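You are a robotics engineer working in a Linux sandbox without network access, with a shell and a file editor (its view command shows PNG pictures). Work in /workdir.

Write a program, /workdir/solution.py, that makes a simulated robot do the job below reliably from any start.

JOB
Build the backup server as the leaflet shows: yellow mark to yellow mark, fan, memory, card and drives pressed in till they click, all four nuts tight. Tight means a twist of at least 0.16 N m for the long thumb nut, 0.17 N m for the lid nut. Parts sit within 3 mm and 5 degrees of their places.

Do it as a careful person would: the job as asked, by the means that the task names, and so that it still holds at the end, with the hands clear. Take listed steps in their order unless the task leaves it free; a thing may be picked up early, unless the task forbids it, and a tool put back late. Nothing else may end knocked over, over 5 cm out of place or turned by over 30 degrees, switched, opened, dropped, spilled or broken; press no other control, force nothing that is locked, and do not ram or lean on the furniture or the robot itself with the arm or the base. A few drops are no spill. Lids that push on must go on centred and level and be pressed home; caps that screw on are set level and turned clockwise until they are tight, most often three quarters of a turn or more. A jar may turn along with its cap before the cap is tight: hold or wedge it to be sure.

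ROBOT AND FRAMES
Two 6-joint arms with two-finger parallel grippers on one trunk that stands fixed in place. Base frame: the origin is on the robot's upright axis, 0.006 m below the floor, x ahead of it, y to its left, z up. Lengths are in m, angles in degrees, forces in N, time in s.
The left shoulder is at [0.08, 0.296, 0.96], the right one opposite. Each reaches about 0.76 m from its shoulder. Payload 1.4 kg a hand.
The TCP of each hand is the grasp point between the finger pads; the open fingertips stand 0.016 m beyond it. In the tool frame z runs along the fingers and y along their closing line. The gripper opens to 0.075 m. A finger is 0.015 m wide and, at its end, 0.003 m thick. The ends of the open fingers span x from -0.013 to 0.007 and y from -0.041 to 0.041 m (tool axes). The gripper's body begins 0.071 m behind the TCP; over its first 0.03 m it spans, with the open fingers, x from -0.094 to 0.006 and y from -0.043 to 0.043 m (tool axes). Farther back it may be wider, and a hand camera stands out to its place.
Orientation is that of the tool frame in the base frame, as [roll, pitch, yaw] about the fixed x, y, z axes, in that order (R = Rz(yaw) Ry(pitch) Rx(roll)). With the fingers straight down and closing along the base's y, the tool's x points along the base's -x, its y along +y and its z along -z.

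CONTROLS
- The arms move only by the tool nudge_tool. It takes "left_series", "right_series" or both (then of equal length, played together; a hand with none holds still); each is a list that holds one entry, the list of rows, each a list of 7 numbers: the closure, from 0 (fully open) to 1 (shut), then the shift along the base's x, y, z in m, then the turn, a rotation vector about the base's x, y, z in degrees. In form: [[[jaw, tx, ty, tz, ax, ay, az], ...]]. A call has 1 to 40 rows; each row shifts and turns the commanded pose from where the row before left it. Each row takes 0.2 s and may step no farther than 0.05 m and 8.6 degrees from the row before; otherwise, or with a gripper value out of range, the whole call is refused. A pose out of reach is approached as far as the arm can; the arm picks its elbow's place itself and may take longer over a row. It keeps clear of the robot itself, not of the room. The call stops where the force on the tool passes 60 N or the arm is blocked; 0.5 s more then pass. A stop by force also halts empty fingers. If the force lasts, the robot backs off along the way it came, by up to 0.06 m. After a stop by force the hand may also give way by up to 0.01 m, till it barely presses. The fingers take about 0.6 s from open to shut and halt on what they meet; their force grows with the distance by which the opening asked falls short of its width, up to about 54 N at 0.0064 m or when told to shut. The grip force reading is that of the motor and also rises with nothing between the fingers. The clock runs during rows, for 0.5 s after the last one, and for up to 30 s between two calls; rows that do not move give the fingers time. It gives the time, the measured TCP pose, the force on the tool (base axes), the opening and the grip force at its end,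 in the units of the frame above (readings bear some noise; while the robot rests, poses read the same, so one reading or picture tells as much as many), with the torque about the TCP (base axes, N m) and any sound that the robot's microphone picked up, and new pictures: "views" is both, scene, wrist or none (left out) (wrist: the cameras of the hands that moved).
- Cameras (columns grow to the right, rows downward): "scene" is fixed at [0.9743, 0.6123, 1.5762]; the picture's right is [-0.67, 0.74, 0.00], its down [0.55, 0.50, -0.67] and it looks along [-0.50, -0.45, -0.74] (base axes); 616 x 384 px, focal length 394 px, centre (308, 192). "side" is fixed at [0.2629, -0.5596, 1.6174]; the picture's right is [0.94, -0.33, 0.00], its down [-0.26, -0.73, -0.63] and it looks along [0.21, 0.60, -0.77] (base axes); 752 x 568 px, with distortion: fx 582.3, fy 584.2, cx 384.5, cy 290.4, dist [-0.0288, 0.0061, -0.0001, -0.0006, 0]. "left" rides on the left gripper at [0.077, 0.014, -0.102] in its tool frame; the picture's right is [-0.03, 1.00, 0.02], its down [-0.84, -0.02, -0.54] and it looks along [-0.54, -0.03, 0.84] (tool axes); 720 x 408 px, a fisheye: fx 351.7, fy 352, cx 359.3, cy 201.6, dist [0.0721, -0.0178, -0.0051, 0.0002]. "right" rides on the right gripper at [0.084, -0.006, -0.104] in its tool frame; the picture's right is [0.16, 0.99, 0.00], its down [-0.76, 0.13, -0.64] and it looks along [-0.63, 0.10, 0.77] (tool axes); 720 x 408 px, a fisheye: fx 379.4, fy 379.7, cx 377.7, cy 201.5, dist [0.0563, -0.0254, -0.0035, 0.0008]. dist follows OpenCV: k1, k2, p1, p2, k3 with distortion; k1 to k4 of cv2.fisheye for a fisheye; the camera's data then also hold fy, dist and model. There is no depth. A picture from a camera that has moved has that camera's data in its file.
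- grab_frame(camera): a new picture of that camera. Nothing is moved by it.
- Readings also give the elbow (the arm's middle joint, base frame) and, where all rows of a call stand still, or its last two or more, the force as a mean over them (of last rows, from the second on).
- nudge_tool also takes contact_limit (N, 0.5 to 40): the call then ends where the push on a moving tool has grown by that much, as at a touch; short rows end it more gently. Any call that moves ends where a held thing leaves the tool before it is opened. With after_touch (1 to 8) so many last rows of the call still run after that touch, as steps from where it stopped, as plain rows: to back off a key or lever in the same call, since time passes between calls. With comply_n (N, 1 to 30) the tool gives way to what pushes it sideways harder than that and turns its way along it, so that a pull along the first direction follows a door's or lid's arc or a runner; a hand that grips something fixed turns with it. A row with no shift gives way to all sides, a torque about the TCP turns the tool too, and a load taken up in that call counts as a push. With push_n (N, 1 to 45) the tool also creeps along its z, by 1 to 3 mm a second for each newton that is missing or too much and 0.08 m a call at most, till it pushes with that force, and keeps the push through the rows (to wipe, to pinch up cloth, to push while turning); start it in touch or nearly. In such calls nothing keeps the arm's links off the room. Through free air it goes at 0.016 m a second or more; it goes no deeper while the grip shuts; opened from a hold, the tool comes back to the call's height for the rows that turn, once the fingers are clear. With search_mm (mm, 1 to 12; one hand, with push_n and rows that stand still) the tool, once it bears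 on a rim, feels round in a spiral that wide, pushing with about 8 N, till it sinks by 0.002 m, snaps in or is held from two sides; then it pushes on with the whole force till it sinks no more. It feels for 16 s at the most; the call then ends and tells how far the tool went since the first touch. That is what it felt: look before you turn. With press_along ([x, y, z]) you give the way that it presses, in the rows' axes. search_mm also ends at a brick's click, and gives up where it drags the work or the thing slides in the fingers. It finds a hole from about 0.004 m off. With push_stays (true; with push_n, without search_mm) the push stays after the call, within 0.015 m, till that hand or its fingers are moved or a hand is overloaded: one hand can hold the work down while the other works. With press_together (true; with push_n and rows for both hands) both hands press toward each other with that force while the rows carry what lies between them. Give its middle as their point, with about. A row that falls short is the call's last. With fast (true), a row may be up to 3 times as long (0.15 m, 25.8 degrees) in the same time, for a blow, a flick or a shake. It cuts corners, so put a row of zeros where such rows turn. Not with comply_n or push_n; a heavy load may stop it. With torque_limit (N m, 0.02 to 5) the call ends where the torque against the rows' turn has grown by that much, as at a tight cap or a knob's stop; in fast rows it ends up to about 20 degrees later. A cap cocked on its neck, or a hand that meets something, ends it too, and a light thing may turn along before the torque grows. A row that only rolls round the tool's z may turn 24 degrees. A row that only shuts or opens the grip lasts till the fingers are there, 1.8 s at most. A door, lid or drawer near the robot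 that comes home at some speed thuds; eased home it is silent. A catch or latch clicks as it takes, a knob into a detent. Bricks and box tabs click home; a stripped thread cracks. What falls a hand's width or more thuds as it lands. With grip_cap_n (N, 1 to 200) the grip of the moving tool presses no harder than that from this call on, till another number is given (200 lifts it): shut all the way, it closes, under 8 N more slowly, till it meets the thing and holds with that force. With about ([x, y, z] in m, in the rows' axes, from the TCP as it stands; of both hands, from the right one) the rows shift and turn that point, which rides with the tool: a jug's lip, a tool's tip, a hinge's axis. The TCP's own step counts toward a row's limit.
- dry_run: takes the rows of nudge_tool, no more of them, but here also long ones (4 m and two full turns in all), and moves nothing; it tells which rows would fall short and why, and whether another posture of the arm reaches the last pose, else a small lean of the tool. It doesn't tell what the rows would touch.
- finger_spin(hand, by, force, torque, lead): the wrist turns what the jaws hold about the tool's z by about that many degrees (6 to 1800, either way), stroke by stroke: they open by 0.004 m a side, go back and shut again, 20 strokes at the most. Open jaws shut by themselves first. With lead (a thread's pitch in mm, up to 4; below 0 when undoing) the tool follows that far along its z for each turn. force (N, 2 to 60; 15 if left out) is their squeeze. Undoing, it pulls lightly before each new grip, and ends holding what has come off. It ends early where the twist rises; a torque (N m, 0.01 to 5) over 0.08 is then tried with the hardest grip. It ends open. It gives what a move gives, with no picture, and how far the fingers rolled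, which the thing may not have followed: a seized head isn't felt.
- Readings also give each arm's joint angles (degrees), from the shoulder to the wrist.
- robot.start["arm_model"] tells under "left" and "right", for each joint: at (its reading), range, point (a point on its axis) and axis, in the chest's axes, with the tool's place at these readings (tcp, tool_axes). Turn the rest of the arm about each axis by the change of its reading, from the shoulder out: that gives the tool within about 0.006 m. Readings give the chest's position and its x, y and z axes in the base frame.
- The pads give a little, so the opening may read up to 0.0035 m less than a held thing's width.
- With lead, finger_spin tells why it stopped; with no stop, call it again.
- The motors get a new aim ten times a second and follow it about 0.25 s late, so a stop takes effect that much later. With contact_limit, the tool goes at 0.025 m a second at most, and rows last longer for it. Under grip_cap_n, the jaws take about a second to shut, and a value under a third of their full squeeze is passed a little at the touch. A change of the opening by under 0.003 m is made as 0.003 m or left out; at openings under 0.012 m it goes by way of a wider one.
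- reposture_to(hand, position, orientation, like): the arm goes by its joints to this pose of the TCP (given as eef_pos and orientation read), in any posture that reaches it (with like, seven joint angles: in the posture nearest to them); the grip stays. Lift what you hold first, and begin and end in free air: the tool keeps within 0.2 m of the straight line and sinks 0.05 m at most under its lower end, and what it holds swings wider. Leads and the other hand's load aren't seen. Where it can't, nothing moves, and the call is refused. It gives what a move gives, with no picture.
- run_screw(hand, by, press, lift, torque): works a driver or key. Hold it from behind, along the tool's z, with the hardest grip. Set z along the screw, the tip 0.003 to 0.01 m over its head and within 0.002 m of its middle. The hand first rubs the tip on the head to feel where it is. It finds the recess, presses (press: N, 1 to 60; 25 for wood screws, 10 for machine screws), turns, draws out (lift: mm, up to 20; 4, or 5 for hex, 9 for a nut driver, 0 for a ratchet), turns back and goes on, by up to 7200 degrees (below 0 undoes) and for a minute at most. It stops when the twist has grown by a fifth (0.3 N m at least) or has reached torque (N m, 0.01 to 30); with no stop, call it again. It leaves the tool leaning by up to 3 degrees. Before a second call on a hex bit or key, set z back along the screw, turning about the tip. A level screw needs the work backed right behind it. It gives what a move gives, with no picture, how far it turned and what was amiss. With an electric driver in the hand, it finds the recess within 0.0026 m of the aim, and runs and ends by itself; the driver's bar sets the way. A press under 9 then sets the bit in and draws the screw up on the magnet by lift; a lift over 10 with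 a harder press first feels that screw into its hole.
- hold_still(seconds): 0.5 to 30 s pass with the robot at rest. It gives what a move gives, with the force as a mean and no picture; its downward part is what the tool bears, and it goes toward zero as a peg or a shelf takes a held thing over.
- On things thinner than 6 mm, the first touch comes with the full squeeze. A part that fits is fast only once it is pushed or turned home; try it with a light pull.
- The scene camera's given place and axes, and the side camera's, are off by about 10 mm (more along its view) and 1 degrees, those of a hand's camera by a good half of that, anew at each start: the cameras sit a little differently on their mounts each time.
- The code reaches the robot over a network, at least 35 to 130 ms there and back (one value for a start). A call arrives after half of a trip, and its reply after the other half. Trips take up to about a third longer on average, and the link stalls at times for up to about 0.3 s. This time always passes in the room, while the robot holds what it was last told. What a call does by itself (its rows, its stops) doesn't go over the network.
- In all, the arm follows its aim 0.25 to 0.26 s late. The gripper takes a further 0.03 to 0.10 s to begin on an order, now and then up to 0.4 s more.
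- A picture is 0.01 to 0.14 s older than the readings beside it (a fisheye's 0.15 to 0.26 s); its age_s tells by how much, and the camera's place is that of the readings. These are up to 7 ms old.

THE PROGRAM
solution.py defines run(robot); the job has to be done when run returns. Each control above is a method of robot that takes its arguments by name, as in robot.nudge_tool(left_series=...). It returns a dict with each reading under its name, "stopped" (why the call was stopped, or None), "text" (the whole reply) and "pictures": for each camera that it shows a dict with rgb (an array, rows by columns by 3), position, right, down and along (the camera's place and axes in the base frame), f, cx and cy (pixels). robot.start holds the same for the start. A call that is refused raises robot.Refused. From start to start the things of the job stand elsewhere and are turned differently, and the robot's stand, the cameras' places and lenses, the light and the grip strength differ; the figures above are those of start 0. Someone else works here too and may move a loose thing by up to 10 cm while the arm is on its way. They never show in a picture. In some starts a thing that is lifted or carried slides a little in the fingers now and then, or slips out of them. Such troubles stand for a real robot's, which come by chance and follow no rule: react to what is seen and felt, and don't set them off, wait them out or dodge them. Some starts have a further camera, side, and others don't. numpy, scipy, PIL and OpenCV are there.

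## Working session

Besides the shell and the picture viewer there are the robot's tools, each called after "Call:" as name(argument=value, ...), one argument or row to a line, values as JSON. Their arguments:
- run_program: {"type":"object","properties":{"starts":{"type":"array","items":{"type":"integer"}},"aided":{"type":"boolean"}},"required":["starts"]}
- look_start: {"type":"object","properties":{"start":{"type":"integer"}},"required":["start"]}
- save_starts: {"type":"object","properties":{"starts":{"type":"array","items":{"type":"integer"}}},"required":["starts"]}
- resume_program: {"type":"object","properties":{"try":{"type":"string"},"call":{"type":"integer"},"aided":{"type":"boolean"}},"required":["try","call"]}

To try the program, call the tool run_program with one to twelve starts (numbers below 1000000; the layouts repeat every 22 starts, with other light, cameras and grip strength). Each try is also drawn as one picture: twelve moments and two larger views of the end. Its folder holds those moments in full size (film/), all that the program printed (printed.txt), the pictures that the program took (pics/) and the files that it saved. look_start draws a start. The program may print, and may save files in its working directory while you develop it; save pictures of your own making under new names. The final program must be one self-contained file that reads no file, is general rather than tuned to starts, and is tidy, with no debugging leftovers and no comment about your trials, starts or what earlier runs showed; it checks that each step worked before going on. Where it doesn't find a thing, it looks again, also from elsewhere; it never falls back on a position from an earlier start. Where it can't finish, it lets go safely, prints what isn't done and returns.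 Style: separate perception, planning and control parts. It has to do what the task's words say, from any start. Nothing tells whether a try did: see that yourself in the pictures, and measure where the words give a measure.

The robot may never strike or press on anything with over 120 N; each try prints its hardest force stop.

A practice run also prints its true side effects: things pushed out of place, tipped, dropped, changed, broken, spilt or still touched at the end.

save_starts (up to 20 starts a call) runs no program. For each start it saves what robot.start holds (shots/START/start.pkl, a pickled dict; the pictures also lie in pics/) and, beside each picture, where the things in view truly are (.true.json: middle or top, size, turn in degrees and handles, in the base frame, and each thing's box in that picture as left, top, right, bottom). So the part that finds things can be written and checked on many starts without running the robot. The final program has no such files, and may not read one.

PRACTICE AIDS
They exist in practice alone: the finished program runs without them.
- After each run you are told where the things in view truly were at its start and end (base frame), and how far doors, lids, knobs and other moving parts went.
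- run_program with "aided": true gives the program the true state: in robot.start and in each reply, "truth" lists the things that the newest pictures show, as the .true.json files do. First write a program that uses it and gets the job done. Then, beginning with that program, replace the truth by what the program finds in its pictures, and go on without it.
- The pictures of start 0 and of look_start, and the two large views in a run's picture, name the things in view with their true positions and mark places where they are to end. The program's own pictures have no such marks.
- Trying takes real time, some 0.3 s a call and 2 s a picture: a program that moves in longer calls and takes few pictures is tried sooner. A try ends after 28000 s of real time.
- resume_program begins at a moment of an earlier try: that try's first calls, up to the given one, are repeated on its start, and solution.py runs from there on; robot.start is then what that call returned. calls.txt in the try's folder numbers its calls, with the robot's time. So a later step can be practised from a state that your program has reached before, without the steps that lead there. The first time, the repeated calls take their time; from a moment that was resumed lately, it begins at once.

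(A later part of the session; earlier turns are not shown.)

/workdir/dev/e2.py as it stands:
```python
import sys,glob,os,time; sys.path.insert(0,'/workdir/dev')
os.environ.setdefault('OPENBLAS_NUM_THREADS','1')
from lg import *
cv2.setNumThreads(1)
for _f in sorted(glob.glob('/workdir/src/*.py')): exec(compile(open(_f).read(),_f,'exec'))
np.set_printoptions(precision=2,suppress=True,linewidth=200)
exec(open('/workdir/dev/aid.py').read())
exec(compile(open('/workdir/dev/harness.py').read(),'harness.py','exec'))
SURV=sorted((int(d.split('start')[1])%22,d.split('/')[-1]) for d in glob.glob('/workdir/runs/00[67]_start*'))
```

```bash
cd /workdir; wc -l src/*; cat src/z_job.py
```

```text
   241 src/a_geometry.py
   175 src/b_models.py
   217 src/c_view.py
    45 src/cc_colours.py
   272 src/d_belief.py
   308 src/e_scene.py
   146 src/f_charts.py
   163 src/g_survey.py
   234 src/h_paths.py
   177 src/i_grasps.py
   212 src/j_itinerary.py
   199 src/k_frame.py
   177 src/l_rig.py
   283 src/m_hands.py
   221 src/o_fitting.py
    97 src/p_nuts.py
   314 src/z_job.py
  3481 total


# =============================================================================
# The job
# =============================================================================

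# Stations of the left and the right camera over the table: bearing, radius, height, tilt, lean and roll.
HALF_SWEEP = [((-5, 0.30, 0.94, -12, 0, 0), (42, 0.33, 0.94, -5, 0, -20)),
              ((0, 0.42, 0.95, 8, -15, 80), (30, 0.46, 0.95, 15, 10, -90)),
              ((0, 0.44, 0.95, 10, 10, -80), (20, 0.44, 0.95, 10, -10, 70))]
SWEEP = np.array([[(-22, 0.36, 0.94, 0, -10, 70)] * 2, *HALF_SWEEP, *(pair[::-1] for pair in HALF_SWEEP[::-1]),
                  [(-40, 0.26, 0.95, -12, 0, 0)] * 2])
TRIES = 7


class Job:
    """The leaflet's steps in their order, each checked before the next."""

    def __init__(self, robot):
        self.scene = Scene(robot.start)
        self.rig = Rig(robot, self.scene)
        self.hands = Hands(self.rig)
        self.sweeps = 0
        self.frame_place, self.board_trail = None, []
        self.placed, self.clicked, self.done = {}, dict.fromkeys(SEATS, False), set()

    def look_round(self):
        """Surveys the table with the free hands, each time from other places."""
        free = [arm for arm in self.scene.arms if not arm.load]
        for arm in self.scene.arms if self.scene.frame.found else []:
            self.hands.park(arm)
        for arm in free:
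            self.rig.open(arm)
        change = np.sin(2.2 * self.sweeps) * np.array([(10, 0.02, 0, 8, 0, 25), (-10, 0.02, 0, 8, 0, -25)])
        self.sweeps += 1
        Survey(self.scene, self.rig.sweep(free, np.maximum(SWEEP + change, (-40, 0, 0, -90, -90, -180)))).find_all()

    def find(self, things, sweeps):
        for _ in range(sweeps):
            if not all(thing.found for thing in things):
                self.look_round()

    def bring_frame(self, stage):
        """Slides the frame to where the arms can do a stage, after putting aside what lies in its way."""
        scene, hands = self.scene, self.hands
        self.empty_hands()
        for _ in range(4):
            with scene.belief.on_trial():
                if self.board_trail:
                    scene.board.put(scene.table, self.board_trail[0], ON_TABLE)
                self.frame_place, way = scene.frame.pose, frame_way(scene, stage)
            if not way:
                return
            self.return_board()
            for part in in_the_way(scene, way):
                hold = way_aside(scene, part, way)[0]
                hands.pick(hold, part)
                hands.set_down(hold.arm, way_aside(scene, part, way, present_hold(hold.arm))[1])
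            hands.slide(scene.frame, first_leg(way))

    def bring_board(self, seats):
        """Slides the parts board for a while, if parts for these seats are too far off on it or shut in behind it."""
        board = self.scene.board
        way = board_way(self.scene, seats) if board.found else []
        if way:
            self.board_trail += first_leg(way)
            self.hands.slide(board, first_leg(way))

    def return_board(self):
        """Slides the parts board back the way it came."""
        board, trail = self.scene.board, self.board_trail
        for _ in range(3 if trail else 0):
            distances = [separation(board.pose, pose, 0.1) for pose in trail]
            if distances[0] > 0.025:
                self.hands.slide(board, first_leg([board.pose, *trail[max(np.argmin(distances) - 1, 0)::-1]]))
        del trail[1:]

    def fetch(self, seat):
        """Gets a part for the seat into a hand that can seat it, and gives their fitting."""
        scene, hands = self.scene, self.hands
        has_failed = scene.variety > 1 and any(arm.load for arm in scene.arms)
        for moves_made in range(6):
            if not any(arm.load for arm in scene.arms):
                self.pick_for(seat)
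            arm, = (arm for arm in scene.arms if arm.load)
            move = Itinerary(scene, arm.load, seat).from_hold(present_hold(arm), has_failed and not moves_made)
            if move.action == SEAT:
                return Fitting(hands, arm, arm.load, seat, move.target)
            if move.action is None:
                break
            (hands.hand_over if move.action == HAND_OVER else hands.set_down)(arm, move.target)
        raise Setback(f'the {seat.kind.name} does not come to lie right in a hand')

    def pick_for(self, seat):
        """Picks up a part for the seat. Where none can be got there even after a new survey, things are first moved about."""
        scene = self.scene
        self.find([part for part in scene.parts if part.kind is seat.kind], 1)
        if separation(self.frame_place, scene.frame.pose, 0.12) > 0.03:
            self.bring_frame([seat])
        parts = [part for part in scene.loose_parts() if part.kind is seat.kind]
        remedies = [(self.bring_frame, [seat]), (self.bring_board, [seat])] + [(self.hands.rake, part) for part in parts]
        while parts:
            cost, hold, part = cheapest([(*Itinerary(scene, part, seat).from_rest()[:2], part) for part in parts])
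            if np.isfinite(cost):
                return self.hands.pick(hold, part)
            if not (remedies and scene.variety):
                break
            remedy, subject = remedies.pop(0)
            remedy(subject)
        for part in parts:
            scene.lose(part)
        raise Setback(f'no {seat.kind.name} was within reach')

    def fit(self, fitting, *steps):
        """Takes a part through the steps of its fitting, and leaves it in its seat."""
        seat = fitting.seat
        self.rig.clicked = self.clicked[seat]
        try:
            for step in steps:
                step()
        except Setback:
            if not fitting.is_fast:
                raise
        self.placed[seat], self.clicked[seat] = fitting.part, self.rig.clicked and seat.clicks
        self.hands.let_go(fitting.arm, self.scene.frame)
        if seat.kind in (PROCESSOR, SINK, LID):
            lying = stepped(fitting.twin, np.clip(fitting.offset(), -0.02, 0.02) * (1, 1, 0, 0, 0, 1))
            fitting.part.put(self.scene.frame, self.scene.seat_pose(seat) @ lying, doubt((1.5, 1.5, 0.7), (0.4, 0.4, 1.5)))
        self.clicked[seat] &= self.rig.clicked
        self.inspect(seat, fitting.watchers)

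    def place(self, seat):
        """Puts a part into a seat. One that already stands there, and may be fast, is left in it."""
        self.clicked[seat] = False
        for part in self.scene.loose_parts():
            if part.kind is seat.kind and seat.kind not in (SINK, LID) and self.is_in(seat, part):
                self.placed[seat] = part
                return part.ride_on(self.scene.frame, doubt(1, 2))
        fitting = self.fetch(seat)
        fitting.come_over()
        steps = [fitting.lay] if seat.kind is PROCESSOR else [fitting.enter] + [fitting.press_in] * seat.clicks
        self.fit(fitting, *steps)

    def press_again(self, seat):
        """Takes a new hold on a thin part where it stands, to set it upright and press it in."""
        part = self.placed[seat]
        upright = shift(z=np.clip(self.errors(seat, part)[1], 0, seat.entered * MM)) @ self.scene.seat_pose(seat)
        part.put(self.scene.frame, upright, doubt((1, 1, 2), 2))
        if not np.isfinite(Itinerary(self.scene, part, seat).least):
            self.bring_frame([seat])
        hold = Itinerary(self.scene, part, seat).best_hold()
        self.hands.take(hold, part)
        del self.placed[seat]
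        fitting = Fitting(self.hands, hold.arm, part, seat, np.eye(4))
        self.fit(fitting, fitting.post_watcher, fitting.look, fitting.straighten, fitting.press, fitting.press_in)

    def errors(self, seat, part):
        """How far a part is from home: sideways, upwards, and in degrees."""
        home = self.scene.seat_pose(seat)
        step = step_between(home, part.pose)
        return norm(step[:2]), step[2], part.kind.apart(home, part.pose)

    def is_in(self, seat, part):
        aside, height, angle = self.errors(seat, part)
        return aside < (12 if seat.kind is PROCESSOR else 4.5) * MM and height < (seat.entered + 2) * MM and angle < 20

    def is_home(self, seat):
        """A part that has clicked or is tight, and still seems amiss after it has been seen to, gets the benefit of the doubt."""
        aside, height, angle = self.errors(seat, self.placed[seat])
        if seat.clicks:
            return self.clicked[seat] and abs(self.scene.lean(self.placed[seat], seat)) < 4 + 1.5 * self.scene.variety
        if seat.kind.round:
            return height < (2.8 + self.scene.variety) * MM
        return aside < 3 * MM and height < 2.8 * MM and angle < 4

    def inspect(self, seat, arms, felt=False, tight=False):
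        """Looks at the part in a seat; one that has come out counts as loose again. One that has clicked can at most lean."""
        scene, part = self.scene, self.placed[seat]
        if self.clicked[seat]:
            part.put(scene.frame, scene.seat_pose(seat), doubt((0.7, 0.7, 1.2), 0.8 + 4 * unit(np.array(seat.slot))))
            if part.kind in THIN:
                self.hands.examine(arms, part)
            return
        seen = self.hands.examine(arms, part) or felt
        if not (tight or seen and self.is_in(seat, part)):
            del self.placed[seat]
            part.ride_on(scene.table, doubt(2, 5))
            part.parent = part.parent if seen else None
            raise Setback(f'the {part.kind.name} has not stayed in its seat')

    def bed_in(self, seat):
        """Rubs the processor about under the fingertips, so that it drops off the rim of its socket."""
        scene, part = self.scene, self.placed[seat]
        hold = touch_on(scene, part, seat)
        self.hands.touch(hold, part)
        part.ride_on(hold.arm.tool, doubt(0, 0))
        try:
            fitting = Fitting(self.hands, hold.arm, part, seat, np.eye(4))
            fitting.rub([offset()] * int(fitting.miss(offset()) / (2.5 * MM)) + list(star_strokes(4, 8, fitting.radius)), -np.inf)
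            self.rig.lead({hold.arm: [hold.arm.tool.pose]})
        finally:
            part.put(scene.frame, scene.seat_pose(seat), doubt(1.5, 2))
        self.hands.withdraw(hold.arm)
        self.rig.open(hold.arm)
        self.inspect(seat, [hold.arm])

    def press_home(self, seat):
        """Presses a part down with the fingertips, towards its higher end."""
        part = self.placed[seat]
        end = np.array(seat.slot) * MM
        hold = touch_on(self.scene, part, seat, end * np.clip(part.pose[2, :3] @ end / (3 * MM), -0.6, 0.6))
        self.rig.clicked = False
        try:
            self.hands.touch(hold, part)
            self.hands.press_on(hold.arm, carry(hold.arm.tool.pose, FINGERTIPS))
        finally:
            self.clicked[seat] = self.rig.clicked
        self.hands.withdraw(hold.arm)
        part.loosen(doubt((0.5, 0.5, 3), 2))
        self.inspect(seat, [hold.arm])

    def screw_down(self, seat):
        spanner = Spanner(self.hands, self.placed[seat], seat)
        tight = spanner.run_down()
        self.placed[seat].put(self.scene.frame, self.scene.seat_pose(seat), doubt((0.5, 0.5, 1.5 if tight else 5), 1))
        self.inspect(seat, [spanner.arm], felt=True, tight=tight)
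        if not tight:
            raise Setback(f'the {seat.kind.name} is not tight yet')

    def install(self, seat):
        if seat in self.placed and seat.kind in THIN:
            self.done.discard(seat)
            self.inspect(seat, [])
        if seat not in self.placed:
            self.place(seat)
        if seat.kind is PROCESSOR:
            self.bed_in(seat)
        elif seat.kind.round:
            self.screw_down(seat)
        elif seat.clicks and not self.is_home(seat):
            (self.press_again if seat.kind in THIN else self.press_home)(seat)
        elif not self.is_home(seat):
            self.placed.pop(seat).ride_on(self.scene.table, doubt(1, 2))
        if seat not in self.placed or not self.is_home(seat):
            raise Setback(f'the {seat.kind.name} is not home yet')
        self.done.add(seat)

    def recover(self):
        """Gets the hands into free air, and sees what they still hold."""
        for arm in self.scene.arms:
            with suppress(Setback):
                if not arm.load:
                    self.rig.open(arm, arm.opening + RELEASE_SPREAD)
                if arm.tool.pose[2, 3] < self.scene.table.pose[2, 3] + 0.16:
                    self.rig.lead({arm: [raised(arm, arm.tool.pose, 0.035, 0)]})
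                if arm.load:
                    self.hands.check_load(arm)
        for arm in self.scene.arms:
            with suppress(Setback):
                if self.scene.other(arm).load:
                    self.hands.park(arm)

    def empty_hands(self):
        """Sets down in the open what the hands hold."""
        for arm in self.scene.arms:
            if arm.load:
                self.hands.set_down(arm, way_aside(self.scene, arm.load, [self.scene.frame.pose] * 2, present_hold(arm))[1])

    def persist(self, step, *arguments, tries=TRIES):
        """Tries a step till it works, taking stock anew now and then, and tells whether it did."""
        lost = False
        for attempt in range(tries):
            self.scene.variety = min(attempt, 3)
            try:
                if attempt % 3 == 2 and any(arm.load and arm.load.kind in DETOURS[STAND] for arm in self.scene.arms):
                    self.empty_hands()
                if lost or attempt and (attempt % 3 == 2 or step != self.install):
                    self.look_round()
                step(*arguments)
                return True
            except (Setback, ValueError) as setback:
                print(f'Setback: {setback}.')
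                lost = isinstance(setback, Lost)
                self.recover()
        return False

    def build(self):
        """Goes through the stages. Before the lid goes on, the parts that can be knocked aslant are checked again."""
        self.find(self.scene.things, 2)
        self.find([self.scene.frame], 2)
        for stage in STAGES if self.scene.frame.found else []:
            self.persist(self.bring_frame, stage, tries=4)
            if stage in (SLOTS, BAYS):
                self.persist(self.bring_board, stage, tries=3)
            if not all(self.persist(self.install, seat) for seat in stage + SLOTS * (stage is BAYS)):
                return
            if stage is not SLOTS:
                self.persist(self.return_board, tries=4)

    def finish(self):
        """Lets go, puts the board back, gets the hands clear, and tells what is left undone."""
        for step in self.empty_hands, self.return_board, *(partial(self.hands.park, arm) for arm in self.scene.arms):
            with suppress(Setback):
                step()
        undone = [seat.kind.name for seat in SEATS if seat not in self.done]
        print(f'Not done: {", ".join(undone)}.' if undone else 'The server is built.')


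def run(robot):
    job = Job(robot)
    try:
        job.build()
    finally:
        job.finish()
```

```bash
cd /workdir/dev; cat sy.sh; sh sy.sh 031 204 430 462 170 | head -30; cat ../src/e_scene.py
```

```text
# sy.sh RUN START FROMCALL TOCALL : say.txt between calls
awk -v a=$3 -v b=$4 '{ if (match($0,/#[0-9]+/)) n=substr($0,RSTART+1,RLENGTH-1)+0; if (n>=a && n<=b) print }' /workdir/runs/$1_start$2/say.txt | sed 's/  */ /g; s/\[ /[/g; s/ \]/]/g; s/Setback: //' | cut -c1-${5:-170}
 #432 look l:frame 0.79/231 d0.7 l:sink 0.76/118 d0.1
 #434 look l:frame 0.80/266 d0.9 l:sink 0.77/151 d0.5 l:nut 0.92/125 d0.3
* => nut est 0.1 -0.4 0.2 true None click False lean 0.0
== checkpoint p3 call 434 t 743.6 cpu 87
* STEP 4 processor fan
* pick #434 fan r(lean 22 off 15 wedge 8) slant 23
 #437 look r:board 1.00/35 d1.0 MISS fan
!! #437 the processor fan is no longer where it was.
* survey #458 scale 0.968
== checkpoint survey call 458 t 806.0 cpu 97
* pick #458 fan r(lean 22 off 15 wedge 8) slant 22
 #461 look r:board 1.00/34 d0.6 MISS fan
!! #461 the processor fan is no longer where it was.


# =============================================================================
# Perception: keeping track of the scene
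# =============================================================================

TABLE_TOP = Model([box((-12, 1000), 1100, (-100, 0), TABLE)], spacing=500)
LEAFLET = Model([box((x, x + 50), 215, (0, min(x + 55, 285)), WHITE) for x in range(0, 350, 50)], spacing=500)

# How far a thing may have slid unnoticed, by what bears it.
ON_TABLE, AT_REST = doubt((10, 10, 0), (0, 0, 4)), doubt((9, 9, 2), (4, 4, 8))
IN_SEAT = doubt(3, 4)


class Scene:
    """The arms, the table and the things of the job, kept up to date from readings and pictures."""

    def __init__(self, start):
        self.belief = Belief()
        self.arms = [Arm(self.belief, name, start) for name in ('left', 'right')]
        self.size = Numbers(self.belief, [1.0], [0.045])
        self.table = Node(self.belief, None, shift(z=0.74), doubt((0, 0, 12), 0))
        self.frame = Thing(self.belief, FRAME, self.size)
        self.board = Thing(self.belief, PARTS_BOARD, self.size)
        self.lid_board = Thing(self.belief, LID_BOARD, Numbers(self.belief, [1.0], [0.045]))
        self.parts = [Thing(self.belief, seat.kind, self.size) for seat in SEATS]
        self.things = [self.frame, self.board, self.lid_board] + self.parts
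        self.sink, self.lid = (part for part in self.parts if part.kind in (SINK, LID))
        self.edge, self.leaflet = shift(0.11), shift(2)
        self.false_finds = []
        self.random, self.variety = np.random.default_rng(0), 0.0

    @property
    def scale(self):
        return self.size.values[0]

    def read(self, reply):
        for arm in self.arms:
            arm.read(reply)

    def varied(self, costs):
        """Costs with some chance added, so that what has failed is next tried in another way."""
        return costs + self.variety * self.random.random(np.shape(costs))

    def other(self, arm):
        return self.arms[arm is self.arms[0]]

    def bodies(self, without=()):
        """The table and what is known to be on it or in the hands."""
        things = [thing for thing in self.things if thing.found and thing not in without]
        return [thing.body() for thing in things] + [self.leaflet_body(), Body(TABLE_TOP, self.table.pose @ self.edge, 1.0)]

    def leaflet_body(self):
        return Body(LEAFLET, self.table.pose @ self.leaflet, 1.0)

    def overhang(self, points):
        """How far points lie beyond the table's near edge."""
        return (self.edge[:3, 3] - points) @ self.edge[:3, 0]

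    def clashes(self, thing, lift):
        """Whether a thing, even that much higher, would take up much of the same room as something else."""
        def share_inside(a, b):
            points = carry(inverse(b.pose) @ a.pose, a.model.skin * a.scale) / b.scale
            return np.mean(b.model.distance(points, 0.01) < 2 * MM)

        own = thing.body()._replace(pose=shift(z=lift) @ thing.pose)
        others = [other.body() for other in [self.frame] + self.parts if other.found and other is not thing]
        shares = [max(share_inside(own, other), share_inside(other, own)) for other in others]
        pierced = FRAME.model.distance(carry(inverse(self.frame.pose), [thing.middle]) / self.scale, 0.01)[0] < MM
        alike = sum(part.found and part.kind is thing.kind and norm((part.middle - thing.middle)[:2]) < 0.02 for part in self.parts)
        return max(shares + [share_inside(own, self.leaflet_body())]) > 0.3 or thing.kind.round and pierced or alike > 1

    def lose(self, part):
        """Has a part looked for anew, by preference elsewhere."""
        self.false_finds.append((part.kind, part.pose[:3, 3]))
        part.parent = None

    def loose_parts(self):
        return [part for part in self.parts if part.parent in (self.table, self.board)]

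    def bearer(self, point):
        """What bears a loose part at a point: the parts board, or else the table."""
        half = PARTS_BOARD.model.corners.max(0) * self.scale - 0.004
        return self.board if self.board.found and (abs(carry(inverse(self.board.pose), point)) < half)[:2].all() else self.table

    def resting_pose(self, part):
        """A part's pose, lifted if it lies flat and seems to have sunk into what bears it."""
        if part not in self.loose_parts() or part.pose[2, 2] > 0.5:
            return part.pose
        corners, thickness = carry(part.pose, part.kind.model.corners * part.scale), BOARD_THICKNESS * MM * self.scale
        floors = self.table.pose[2, 3] + thickness * np.array([self.bearer(corner) is self.board for corner in corners])
        return shift(z=np.clip((floors - corners[:, 2]).max(), 0, 6 * MM)) @ part.pose

    def riders(self, thing):
        return [part for part in self.parts if part.parent is thing]

    def landmarks(self):
        """The frame, and the topmost of the large parts built into it."""
        return [self.frame] + [part for part in (self.sink, self.lid) if part.parent is self.frame][-1:]

    def handle_of(self, thing):
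        """What the hands hold to slide a thing: itself, or the lid once that is on the frame."""
        return self.lid if self.lid.parent is thing is self.frame else thing

    def landmarks_near(self, point):
        things = self.frame, self.board, self.lid_board, self.lid
        return [thing for thing in things if thing.parent in (self.table, self.frame) and norm(thing.middle - point) < 0.25]

    def seat_pose(self, seat):
        """Where a part belongs. The fan's seat goes with the heat sink and the lid nuts' with the lid, which have some play."""
        place, base = np.array(seat.place) * MM * self.scale, {FAN: self.sink, LID_NUT: self.lid}.get(seat.kind)
        if base is None or base.parent is not self.frame:
            return self.frame.pose @ shift(*place)
        place -= np.array(SEATS[self.parts.index(base)].place) * MM * self.scale
        return self.frame.pose @ shift(*base.local[:3, 3]) @ turn(Z, (heading(base.local[:, 0]) + 90) % 180 - 90) @ shift(*place)

    def lean(self, part, seat):
        """By how many degrees a part leans about the slot in which it stands, as told by where its top is."""
        top = carry(inverse(self.seat_pose(seat)) @ part.pose, part.kind.model.corners[:, 2].max() * self.scale * Z)
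        return np.degrees(np.arctan2(top @ unit(np.cross(seat.slot, Z)), top[2]))


class Sight:
    """A picture just taken by an arm's camera, to be compared with the scene."""

    def __init__(self, scene, arm, picture):
        self.scene, self.arm, self.view = scene, arm, View(picture)

    def as_seen(self, bodies):
        to_camera = inverse(self.arm.camera.pose)
        return [body._replace(pose=to_camera @ body.pose) for body in bodies]

    @property
    def hands(self):
        return self.as_seen([arm.body() for arm in self.scene.arms])

    @cached_property
    def past_hands(self):
        """The picture, blanked where the hands are in the way."""
        return np.where(self.view.covered(self.hands)[..., None], np.float32(np.nan), self.view.image)

    def relative(self, node, scaled):
        """A node's pose in the camera's axes, and how its look changes with each unknown."""
        camera, origin = self.arm.camera, node.pose[:3, 3]
        pose = inverse(camera.pose) @ node.pose
        slopes = step_axes(camera.pose).T @ (node.slopes(origin) - camera.slopes(origin))
        if scaled:
            slopes[:3, node.size.slots] = -pose[:3, 3:] / node.scale
        return pose, slopes

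    def believe(self, node, fit, error, scaled=True):
        """Takes a fit into the belief; the error is that of the model."""
        scale = node.scale if scaled else 1

        def measure():
            pose, slopes = self.relative(node, scaled)
            pose[:3, 3] *= scale / node.scale if scaled else 1
            return step_between(pose, fit.pose), slopes

        information = fit.information @ inverse(np.eye(6) + error @ fit.information)
        self.scene.belief.fuse(measure, information, rounds=3 if norm(measure()[0][:3]) > 4 * MM else 1)

    def fit_fingers(self):
        """Learns how the camera sits on the hand."""
        error = doubt(0.4, 0.15)
        covariance = self.scene.belief.doubt(self.relative(self.arm.tool, False)[1]) + error
        hand, = self.as_seen([self.arm.body()])
        start = rough_fit(self.view, hand, [], self.view.image, covariance)
        fit = fine_fit(self.view, hand._replace(pose=start), [], hand.pose, covariance)
        if fit.score > 0.65:
            self.believe(self.arm.tool, fit, error, scaled=False)
        return fit

    def model_error(self, thing):
        """How far a fit may be off because edges lie a little otherwise than modelled: most of all in depth."""
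        middle, radius = carry(inverse(self.arm.camera.pose), thing.middle), thing.kind.model.radius
        blur = (0.2 * MM + 0.0007 * norm(middle)) / radius
        return doubt(0.2, np.degrees(0.6 * blur)) + np.pad(np.outer(middle, middle) * blur ** 2, (0, 3))

    def fit(self, thing, leeway=None):
        """Looks for a thing near where it is believed to be, or a leeway (its parent's axes) farther."""
        covariance = self.scene.belief.doubt(self.relative(thing, True)[1]) + doubt(0.3, 0.2)
        if leeway is not None:
            axes = step_axes(inverse(self.arm.camera.pose) @ thing.base)
            covariance = covariance + axes @ leeway @ axes.T
        body, *others, table = self.as_seen([thing.body()] + self.scene.bodies(without=[thing]))
        others.append(table._replace(pose=table.pose @ shift(z=-0.03)))
        start = rough_fit(self.view, body, others, self.past_hands, covariance)
        return fine_fit(self.view, body._replace(pose=start), others + self.hands, body.pose, covariance + self.model_error(thing))

    def overlap(self, thing, pose):
        """How well (0 to 1) a thing at a pose accounts for what shows of its telltale colours round about it."""
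        view, corners = self.view, carry(pose, thing.kind.model.corners * thing.scale)
        pixels, margin = view.project(corners), 0.02 * view.focal[0] / norm(corners).mean()
        low, high = np.clip([pixels.min(0) - margin, pixels.max(0) + margin], 0, view.size)
        window = np.stack(np.meshgrid(*np.linspace(low, high, 56).T), -1)
        depth, colours = view.drawn([thing.body()._replace(pose=pose)], window)
        behind, backdrop = view.drawn(self.as_seen(self.scene.bodies(without=[thing])) + self.hands, window)
        telltales, inside = TELLTALES[thing.kind], view.inside(window)
        shown = unexplained(tones_of(view, window) - self.arm.grey, backdrop)[inside][:, telltales] / 255
        claimed = np.where(depth < behind + 4 * MM, colours, ROOM)[inside][:, None] == telltales
        return 2 * shown[claimed].sum() / (shown.sum() + claimed.sum() + 1)

    def blankness(self, thing, pose):
        """How little (0 to 1) shows of the rims that a thing at a pose would have within its outline."""
        edges = outline(self.view, thing.body()._replace(pose=pose), self.hands, 700, (1.2,), creases=True)
        inner = np.equal(*edges.colours[0])
        if inner.sum() < 3:
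            return 0.3
        profiles = sample(self.view.image, edges.pixels[inner, None] + edges.across[inner, None] * np.arange(-3, 4)[:, None])
        return 1 / (1 + np.median(norm(np.ptp(profiles, axis=1))) / 20)

    def take(self, thing, fit):
        """Believes a fit that is good enough, and tells whether it was.

        A black thing shows few of its edges, and a lid nut in the other hand is easily taken for the fingers round it."""
        half_hidden = thing.kind is LID_NUT and thing is self.scene.other(self.arm).load
        good = fit.score > (0.36 if thing.kind is FAN else 0.7 if half_hidden else 0.5)
        if good:
            self.believe(thing, fit, self.model_error(thing) + glint_error(thing, fit.pose))
        return good


def glint_error(thing, pose):
    """How far a thumb nut may lean about its top if it seems to be seen end on: at a grazing angle its side is a mirror."""
    top = thing.kind.model.corners[:, 2].max() * thing.scale * Z
    end_on = thing.kind is THUMB_NUT and angle_between(pose[:3, 2], -carry(pose, top)) < 13
    about_top = swung(-pose[:3, :3] @ top)
    return end_on * about_top @ doubt(0, 40) @ about_top.T


def match(sights, thing, leeway):
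    """How well a thing can be fitted to the pictures, counting each by how much of it shows."""
    scores, weights = [0.5], [10]
    for sight in sights:
        fit = sight.fit(thing, leeway)
        score = (fit.score + sight.overlap(thing, fit.pose)) / 2 if thing.kind in TELLTALES else fit.score
        scores.append(score - sight.blankness(thing, fit.pose) / 4 if thing.kind is LID_NUT else score)
        weights.append(min(fit.count, 100))
    return np.average(scores, weights=weights)


def reconsider(sights, thing, leeway, trials, margin=0.1, least=0.55):
    """Tries a thing in other poses on its parent, each with its leeway, and keeps one that looks clearly better."""
    options = [(-max(match(sights, thing, leeway) + margin, least), thing.local, 0)]
    for thing.local, wider in trials:
        options.append((-match(sights, thing, wider), thing.local, wider))
    _, thing.local, wider = cheapest(options)
    thing.loosen(wider)


def rolled(part, degrees):
    """A part's pose on its parent, were it turned about its longest line."""
    model = part.kind.model
    return part.local @ turned_about(np.eye(4), model.middle * part.scale, np.eye(3)[np.ptp(model.corners, axis=0).argmax()], degrees)


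def catch_slip(sights, arm):
    """Tries a load that fits badly slid and swung far between the pads, and a memory module also edge for edge."""
    thing, trials = arm.load, []
    sights = [sight for sight in sights if sight.arm is arm or thing.kind is not LID_NUT]
    if match(sights, thing, arm.slip(1)) < 0.75:
        slides = [shift(*slide * arm.tool.pose[2, :3] * (-1, 0, -1)) for slide in (0, 0.012)]
        swings = [turned_about(np.eye(4), PADS, Y, side * angle) for side, angle in pairs(SIDES, (12, 24, 36, 50, 65, 80))]
        trials = [(move @ thing.local, arm.slip(share)) for moves, share in ((slides, 3), (swings, 1.5)) for move in moves]
    trials += [(rolled(thing, 180), arm.slip(1))] * (thing.kind is MEMORY)
    if trials:
        reconsider(sights, thing, arm.slip(1), trials, *(0.16, 0.8) if thing.kind is LID_NUT else ())


def catch_topple(sights, part):
    """Tries a thin part leaning and lying flat, to either side: about its foot, or about its middle."""
    corners, height = part.kind.model.corners * part.scale, part.kind.model.middle[2] * part.scale
    upright, trials = max(range(0, 360, 3), key=lambda degrees: rolled(part, degrees)[2, 2]), []
    for side, (angle, share) in pairs(SIDES, ((38, 0.8), (62, 0.8), (90, 1), (90, 0))):
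        pose = rolled(part, upright + side * angle)
        aside = (pose - part.local)[:2, 2] * share * height
        trials.append((shift(*aside, carry(part.local, corners)[:, 2].min() - carry(pose, corners)[:, 2].min()) @ pose, AT_REST))
    reconsider(sights, part, AT_REST, trials)


def catch_tumble(sights, nut):
    """Tries a lid nut upright and on its side, turned every way: its outline is much the same in all of these."""
    skin, head = nut.kind.model.skin * nut.scale, np.array(nut.kind.pinches[0].middle) * MM
    trials = []
    for lie in np.eye(4), *(turn(Z, range(0, 360, 30)) @ turn(Y, 87)):
        drop = carry(lie, skin)[:, 2].min() - carry(nut.local, skin)[:, 2].min()
        trials.append((shift(*(carry(nut.local, head) - carry(lie, head))[:2], -drop) @ lie, AT_REST))
    reconsider(sights, nut, AT_REST, trials, least=0.75)


def track(sights, thing, unsteady):
    """Brings a thing's pose up to date, and tells whether it was seen. It may have slid on what bears it."""
    scene = sights[0].scene
    leeway = IN_SEAT if thing.parent is scene.frame else AT_REST if thing in scene.parts else ON_TABLE
    if unsteady and thing.kind in THIN:
        catch_topple(sights, thing)
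    if unsteady and thing.kind is LID_NUT:
        catch_tumble(sights, thing)
    for arm in scene.arms:
        if arm.load is thing:
            catch_slip(sights, arm)
            leeway = arm.slip(1)
    fits = [(sight.fit(thing, leeway), sight.fit(thing), sight) for sight in sights]
    if any(moved.score > max(fit.score, 0.53) + 0.07 and moved.count > max(0.7 * fit.count, 25) for moved, fit, _ in fits):
        thing.loosen(leeway)
    fits.sort(key=lambda row: -row[0].score * min(row[0].count, 100))
    return any([sight.take(thing, sight.fit(thing)) for *_, sight in fits])
```

```bash
cd /workdir/dev; cat ../src/m_hands.py; cat q9.py | head -40
```

```text
# =============================================================================
# Control: taking things and letting them go
# =============================================================================

GRIP_FORCES = {PROCESSOR: 12}
SLACK_GRIP, GENTLE_GRIP, RAKING_PUSH = 1.5, 6, 3.5
PRESSES = 12, 22, 32, 42, 50


class Hands:
    """What the hands can do with the things of the job."""

    def __init__(self, rig):
        self.rig, self.scene = rig, rig.scene

    def park(self, arm):
        pose = polar_pose(arm, -35, 0.25, 0.99)
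        if separation(arm.tool.pose, pose) > 0.03:
            self.rig.travel(arm, pose)

    def watch(self, arm, points, facing=np.zeros(3)):
        """Brings a free hand's camera to where it sees the points, and tells whether there was such a place."""
        for pose in itertools.islice(vantages(self.scene, arm, points, facing), 6):
            with suppress(Setback):
                self.rig.travel(arm, pose, FULL_OPENING)
                return True
        return False

    def view_server(self, arms, *parts):
        """Looks at the server and at parts in or over it, and tells whether they were seen. The server has to be."""
        seen = set(self.rig.look(arms, dict.fromkeys([*self.scene.landmarks(), *parts])))
        if seen.isdisjoint(self.scene.landmarks()):
            raise Lost
        return seen.issuperset(parts)

    def examine(self, arms, part):
        """Looks at a part in the server from where these hands are, or else from better places; tells whether it was seen."""
        seen = []
        with suppress(Lost):
            seen += [self.view_server(arms, part)] if arms else []
        for arm in self.scene.arms:
            if not any(seen) and self.watch(arm, outposts(part)):
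                with suppress(Lost):
                    seen.append(self.view_server([arm], part))
        if not seen:
            raise Lost
        return any(seen)

    def confirm(self, hold, part):
        """Looks from close by whether a part still lies as it did when the hold on it was planned."""
        scene, planned = self.scene, part.pose @ hold.pose
        loose = part in scene.loose_parts()
        part.loosen(0.05 * AT_REST)
        if part not in self.rig.look([hold.arm], scene.landmarks_near(part.middle) + [part], [part] * loose) and loose:
            scene.lose(part)
            raise Setback(f'the {part.kind.name} is no longer where it was')
        if separation(planned, part.pose @ hold.pose, 0.03) > 0.02:
            raise Setback(f'the {part.kind.name} has been moved')

    def reach_for(self, hold, part):
        """Puts the open fingers round a part, looking on the way. One that stands in its slot goes by the server."""
        rig, arm, slotted = self.rig, hold.arm, part.parent is self.scene.frame
        rig.travel(arm, part.pose @ hold.pose @ shift(z=-APPROACH), opening_for(hold.width))
        if slotted:
            self.view_server([arm])
        else:
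            self.confirm(hold, part)
        rig.settle(arm, part.pose @ hold.pose @ shift(z=-0.8 * APPROACH), 1.5 * MM, 3)
        rig.settle(arm, part.pose @ hold.pose @ shift(z=-6 * MM), 1.5 * MM, 2)
        rig.look([arm], self.scene.landmarks() if slotted else [part])
        rig.nestle(arm, part.pose @ hold.pose, 0.6 * MM, 5)
        if norm(step_between(arm.tool.pose, part.pose @ hold.pose)[:3] * (1, 1, 0.6)) > 5 * MM:
            self.withdraw(arm)
            raise Setback(f'the fingers do not get round the {part.kind.name}')

    def grip(self, hold, part):
        """Shuts the fingers on a part, and opens them again unless they find it as wide as it should be.

        They close slowly where they could jerk the board. On a thin part that lies flat they may pass over the contacts."""
        arm = hold.arm
        if part.parent is self.scene.board:
            self.rig.shut(arm, GENTLE_GRIP)
        self.rig.shut(arm, GRIP_FORCES.get(part.kind, FULL_GRIP))
        if not max(hold.width - (11 if part.kind in THIN and hold.width > 0.02 else 5) * MM, 1.5 * MM) < arm.opening < hold.width + 2.5 * MM:
            self.rig.open(arm, hold.width + PICK_SPREAD)
            self.withdraw(arm)
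            part.loosen(doubt(4, 8))
            if part in self.scene.loose_parts():
                part.parent = None
            raise Setback(f'the fingers have missed the {part.kind.name}')

    def adopt(self, arm, part):
        """Takes it that the part rides in the hand from now on, squared up by the pads."""
        local = squared(part.kind, inverse(arm.tool.pose) @ part.pose)
        part.put(arm.tool, arm.tool.pose @ local, doubt((2.5, 1, 3.5), (1.5, 3, 1)))
        arm.load = part

    def take(self, hold, part):
        self.park(self.scene.other(hold.arm))
        self.reach_for(hold, part)
        self.grip(hold, part)
        self.adopt(hold.arm, part)
        part.loosen(doubt(Y * (hold.width - hold.arm.opening) / (2 * MM), 0))

    def lift(self, arm, rocking):
        """Lifts the load, straight up as far as the arm can and rocking it by some degrees; tells whether it came free."""
        poses = [raised(arm, arm.tool.pose, height, 0) for height in (0.012, 0.024, 0.036)]
        rocked = [turned_about(pose, arm.load.pose[:3, 3], pose[:3, 0], side * rocking) for pose, side in pairs(poses, (1, -1, 0))]
        self.rig.lead({arm: rocked if rocking else poses}, 0.007)
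        racked = arm.load.kind in ON_EDGE and arm.load.pose[2, 2] > 0.5
        heavy = arm.load.kind in (SINK, LID, DRIVE) and not racked
        return heavy or poses[-1][2, 3] - arm.tool.pose[2, 3] < (0.014 if racked else 0.022)

    def pick(self, hold, part):
        """Takes a part and lifts it. One that sticks, or slides far in the fingers, is stood back and gripped anew."""
        rig, arm, support, rocking = self.rig, hold.arm, part.parent, 0
        self.take(hold, part)
        low, rest = arm.tool.pose, part.pose
        for play in 0.007, 0.012, np.inf:
            if self.lift(arm, rocking):
                self.check_load(arm)
                if carry(rest - low @ part.local, part.kind.model.middle * part.scale)[2] < play:
                    return
            else:
                rocking += 3
            rig.lead({arm: [shift(z=0.01) @ low, shift(z=3 * MM) @ low]}, 0.005)
            rig.shut(arm, SLACK_GRIP)
            rig.nestle(arm, low, MM, 3)
            rig.shut(arm, GRIP_FORCES.get(part.kind, FULL_GRIP))
            part.put(support, rest, doubt(2, 3))
            self.adopt(arm, part)
        self.let_go(arm, support, PICK_SPREAD)
        raise Setback(f'the {part.kind.name} sticks where it stands')

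    def check_load(self, arm):
        """Sees how the part sits in the fingers, if it still does."""
        part = arm.load
        part.loosen(arm.slip(0.5))
        if not self.rig.look([arm], [part]):
            part.loosen(arm.slip(3))
            self.rig.look([arm], [part])
        if arm.opening < 1.2 * MM:
            arm.load = part.parent = None
            raise Setback(f'the {part.kind.name} has slipped out of the fingers')

    def hold_out(self, arm, taking):
        """Brings the load to where the other hand can take it."""
        self.park(taking.arm)
        meeting = meeting_pose(self.scene, present_hold(arm), taking)
        if meeting is None:
            raise Setback('the hands have no room to meet')
        self.rig.travel(arm, meeting @ inverse(arm.load.local))
        arm.load.loosen(arm.slip(0.5))

    def size_up(self, arm, taking):
        """Looks at the load with both cameras, and holds it out anew if the other hand could not reach it after all."""
        self.rig.look(self.scene.arms, [arm.load])
        if not np.isfinite(strain(taking.arm, arm.load.pose @ taking.pose @ [shift(), shift(z=-APPROACH)], 0.2)).all():
            self.hold_out(arm, taking)

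    def hand_over(self, arm, taking):
        """Passes the part to the other hand in the air."""
        part = arm.load
        self.hold_out(arm, taking)
        if part.kind in ON_EDGE and self.watch(taking.arm, outposts(part), arm.tool.pose[:3, 1]):
            self.size_up(arm, taking)
        with suppress(Setback):
            self.rig.travel(taking.arm, part.pose @ taking.pose @ shift(z=-2 * APPROACH), taking.width + 2 * PICK_SPREAD)
            self.size_up(arm, taking)
        self.reach_for(taking, part)
        self.grip(taking, part)
        self.let_go(arm, taking.arm.tool, PICK_SPREAD)
        self.adopt(taking.arm, part)
        self.park(arm)
        self.check_load(taking.arm)

    def set_down(self, arm, rest):
        """Leaves the part in a pose in the open."""
        rig, scene, part = self.rig, self.scene, arm.load
        self.park(scene.other(arm))
        rig.travel(arm, shift(z=0.025) @ rest @ inverse(part.local))
        rig.look([arm], dict.fromkeys(scene.landmarks_near(rest[:3, 3]) + scene.landmarks()))
        self.check_load(arm)
        rig.settle(arm, shift(z=6 * MM) @ rest @ inverse(part.local), MM, 3)
        rig.lead({arm: [shift(z=-3 * MM) @ rest @ inverse(part.local)]}, 0.003)
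        if part.pose[2, 3] > rest[2, 3] + (5 if rig.fell_short else 12) * MM:
            raise Setback(f'the {part.kind.name} does not come down on the table')
        rig.lead({arm: [rest @ inverse(part.local)]}, 0.003, -2.5 * Z, part.middle)
        self.let_go(arm, scene.bearer(part.middle), PICK_SPREAD)
        part.put(part.parent, shift(z=rest[2, 3] - part.pose[2, 3]) @ part.pose, doubt((3, 3, 1), 3))
        rig.look([arm], [part])

    def let_go(self, arm, support, spread=RELEASE_SPREAD):
        """Leaves the part to what now bears it."""
        part = arm.load
        self.rig.lead({arm: [arm.tool.pose]})
        part.ride_on(support, doubt(1, 1.5))
        arm.load = None
        self.rig.open(arm, arm.opening + spread + 2 * MM)
        self.withdraw(arm)

    def slide(self, thing, way):
        """Takes hold of the frame or the parts board, and slides it over the table."""
        rig, holds = self.rig, sliding_holds(self.scene, thing, way)
        arms, guides = [hold.arm for hold in holds], dict.fromkeys([self.scene.handle_of(thing), thing])
        for arm in self.scene.arms:
            self.park(arm)
        for arm, grasp, width in holds:
            rig.travel(arm, raised(arm, thing.pose @ grasp @ shift(z=-APPROACH), 0.02), width + 2 * PICK_SPREAD)
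            if not rig.look([arm], guides) or separation(way[0], thing.pose) > 0.025:
                raise Setback(f'the {thing.kind.name} is no longer where it was')
        for (arm, grasp, _), back in pairs(holds, (0.8 * APPROACH, 0)):
            rig.nestle(arm, thing.pose @ grasp @ shift(z=-back), MM, 3)
        try:
            for arm, _, width in holds:
                for force in (25,) if len(holds) > 1 else (GENTLE_GRIP, 45):
                    rig.shut(arm, force)
                if abs(arm.opening - width) > 6 * MM:
                    raise Setback(f'the fingers have missed the {thing.kind.name}')
            moves = swept([thing.pose, *way[1:]]) @ inverse(thing.pose)
            rig.haul({arm: moves @ arm.tool.pose for arm in arms})
            thing.local = inverse(thing.base) @ moves[-1] @ thing.pose
        finally:
            thing.loosen(ON_TABLE)
            rig.lead({arm: [arm.tool.pose] for arm in arms})
            for arm, _, width in holds:
                rig.shut(arm, SLACK_GRIP)
                rig.open(arm, width + 2 * PICK_SPREAD)
                self.withdraw(arm)
        rig.look(arms, guides)
        for arm in arms:
            self.park(arm)

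    def withdraw(self, arm):
        """Draws the fingers back along their length, as far as the arm can."""
        poses = arm.tool.pose @ np.array([shift(z=-share * APPROACH) for share in (0.4, 0.8, 1.1)])
        poses = poses[:max(1, np.isfinite(strain(arm, poses, 0)).sum())]
        self.rig.lead({arm: poses})
        self.rig.float(arm)
        self.rig.settle(arm, poses[-1], 4 * MM, 2)

    def press_on(self, arm, point):
        """Presses down at a point that the hand or its load touches, harder and harder till something clicks.

        Tells whether the robot itself was in the way of that."""
        rig, pose = self.rig, arm.tool.pose
        with suppress(Setback):
            for force in PRESSES:
                rig.lead({arm: [pose]}, 0.008, -force * Z, point)
                if rig.clicked or rig.fell_short or pose[2, 3] - arm.tool.pose[2, 3] > (10 + 0.2 * force) * MM:
                    break
        hindered = rig.fell_short and not rig.clicked
        rig.lead({arm: [shift(z=min(arm.tool.pose[2, 3] + 4 * MM - pose[2, 3], 0)) @ pose]}, 0.03)
        return hindered

    def touch(self, hold, part):
        """Stands the shut fingertips on a part."""
        rig, arm = self.rig, hold.arm
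        self.park(self.scene.other(arm))
        rig.travel(arm, shift(z=0.012 * (slant(part.pose @ hold.pose) > 40)) @ part.pose @ hold.pose @ shift(z=-0.02), 0.04)
        if part in self.scene.loose_parts():
            self.confirm(hold, part)
        else:
            self.view_server([arm], part)
        rig.shut(arm, FULL_GRIP)
        rig.settle(arm, shift(z=4 * MM) @ part.pose @ hold.pose, MM, 4)
        rig.lead({arm: [shift(z=-3 * MM) @ part.pose @ hold.pose]}, 0.003)

    def rake(self, part):
        """Drags a part under the fingertips to where it can be taken."""
        hold, move = rake_way(self.scene, part)
        rig, arm = self.rig, hold.arm
        self.touch(hold, part)
        start = arm.tool.pose
        rig.lead({arm: [start, start, shift(*move) @ start]}, 0.005, -RAKING_PUSH * Z, part.middle)
        part.put(part.parent, shift(*(arm.tool.pose - start)[:2, 3]) @ part.pose, AT_REST)
        rig.lead({arm: [arm.tool.pose, raised(arm, arm.tool.pose, 0.04, 0)]}, 0.007)
        rig.open(arm, 0.04)
        if not rig.look([arm], [part], [part]):
            part.parent = None
            raise Setback(f'the {part.kind.name} has not followed the fingertips')
from ds import *
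ims=[];L=[]
for a in sys.argv[2:]:
  s,n=a.split(':')
  for k,sc,S in looks('%s_start%s'%(sys.argv[1],s),int(n),int(n)):
    P=[a.load for a in sc.arms if a.load] or [min((p for p in sc.parts if p.found),key=lambda p:norm(p.middle-S[0].arm.tool.pose[:3,3]))]
    track(S,P[0],False)
    for si in S:
        c=carry(inverse(si.arm.camera.pose),P[0].middle); x,y=si.view.project(c); r=int(np.clip(1.5*360*P[0].kind.model.radius/norm(c),30,200))
        ims.append(cv2.resize(cv2.getRectSubPix(dots(si,P),(2*r+1,2*r+1),(float(x),float(y))),(300,300),interpolation=cv2.INTER_CUBIC)); L.append(a+si.arm.name[0])
mont(ims,4,labels=L,g=.6)
```

```bash
cd /workdir/dev; cat ov.py; cat ds.py | head -60; python ov.py 031 204:437r 204:461r; sh sy.sh 031 210 76 172 170 | head -30
```

```text
# ov.py RUN start:call{l|r} ... : overlays, half size
import sys,cv2,numpy as np
ims=[cv2.resize(cv2.imread('/workdir/runs/%s_start%s/o_%s.jpg'%(sys.argv[1],*a.split(':'))),(720,408),interpolation=cv2.INTER_AREA) for a in sys.argv[2:]]
for i,a in zip(ims,sys.argv[2:]): cv2.putText(i,a,(5,15),0,.5,(0,255,255))
if len(ims)%2 and len(ims)>1: ims.append(0*ims[0])
cv2.imwrite('/workdir/v/a.png',np.vstack([np.hstack(ims[k:k+2]) for k in range(0,len(ims),2)]))
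from e2 import *
def items(pat):
    for f in sorted(glob.glob('/workdir/ds/%s.pkl'%pat)):
        out,G=pickle.load(open(f,'rb'))
        for run,k,b,V,i,st,e in out:
            sc=pickle.loads(b); S=[]
            for a in sc.arms: a.grey=G[a.name]
            for h,v in V:
                si=Sight.__new__(Sight); si.scene,si.arm,si.view=sc,sc.arms[h=='right'],v; S.append(si)
            yield run,k,sc,S,sc.parts[i],st,e
def crop(si,p,n=200):
    c=carry(inverse(si.arm.camera.pose),p.middle); x,y=si.view.project(c); r=int(np.clip(1.7*360*p.kind.model.radius/norm(c),40,200))
    return cv2.resize(cv2.getRectSubPix(dots(si,[p]),(2*r+1,2*r+1),(float(np.clip(round(x),0,719)),float(np.clip(round(y),0,407)))),(n,n),interpolation=cv2.INTER_AREA if 2*r>n else cv2.INTER_CUBIC)
* slid #76 frame [0.42 0.16 168.49] [0.39 0.09 -173.51] off [5. 3. 0.]
== checkpoint pbring_frame call 76 t 175.1 cpu 54
* STEP 0 processor
* pick #76 proce l(lean 0 off 0 wedge 0) slant 0
 #78 look l:frame 0.73/339 d5.9 l:board 0.86/119 d1.8 l:proce 0.99/288 d5.0
 #83 look l:proce 0.83/261 d3.1
 miss [0.8 -1.5 1. -0.3 -0.2 0.]
 width 37.4/37.5 9.2
 lift 0 33
 #92 look l:proce 0.97/247 d3.2
 in hand [2.2 -0.1 -1.6 0. -0.4 -0.1]
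 #93 nudge_tool stopped in row 8 (left hand): the held thing left the tool; the commanded pose is now the measured one | 
!! #93 stopped in row 8 (left hand): the held thing left the tool.
 #95 look MISS proce
 #96 look MISS proce
* survey #116 scale 0.999 proce:None
== checkpoint survey call 116 t 261.7 cpu 70
!! #116 no processor was within reach.
* survey #134 scale 0.998 proce:None
== checkpoint survey call 134 t 320.8 cpu 82
* survey #152 scale 0.997 proce:None
== checkpoint survey call 152 t 378.2 cpu 91
!! #152 no processor was within reach.
* survey #170 scale 0.997
== checkpoint survey call 170 t 431.8 cpu 101
* rake #170 proce
!! #170 the processor cannot be drawn within reach.
== checkpoint p0 call 170 t 431.8 cpu 109
* STEP 1 heat sink
* pick #170 sink r(lean 20 off 3 wedge 0) slant 20
```

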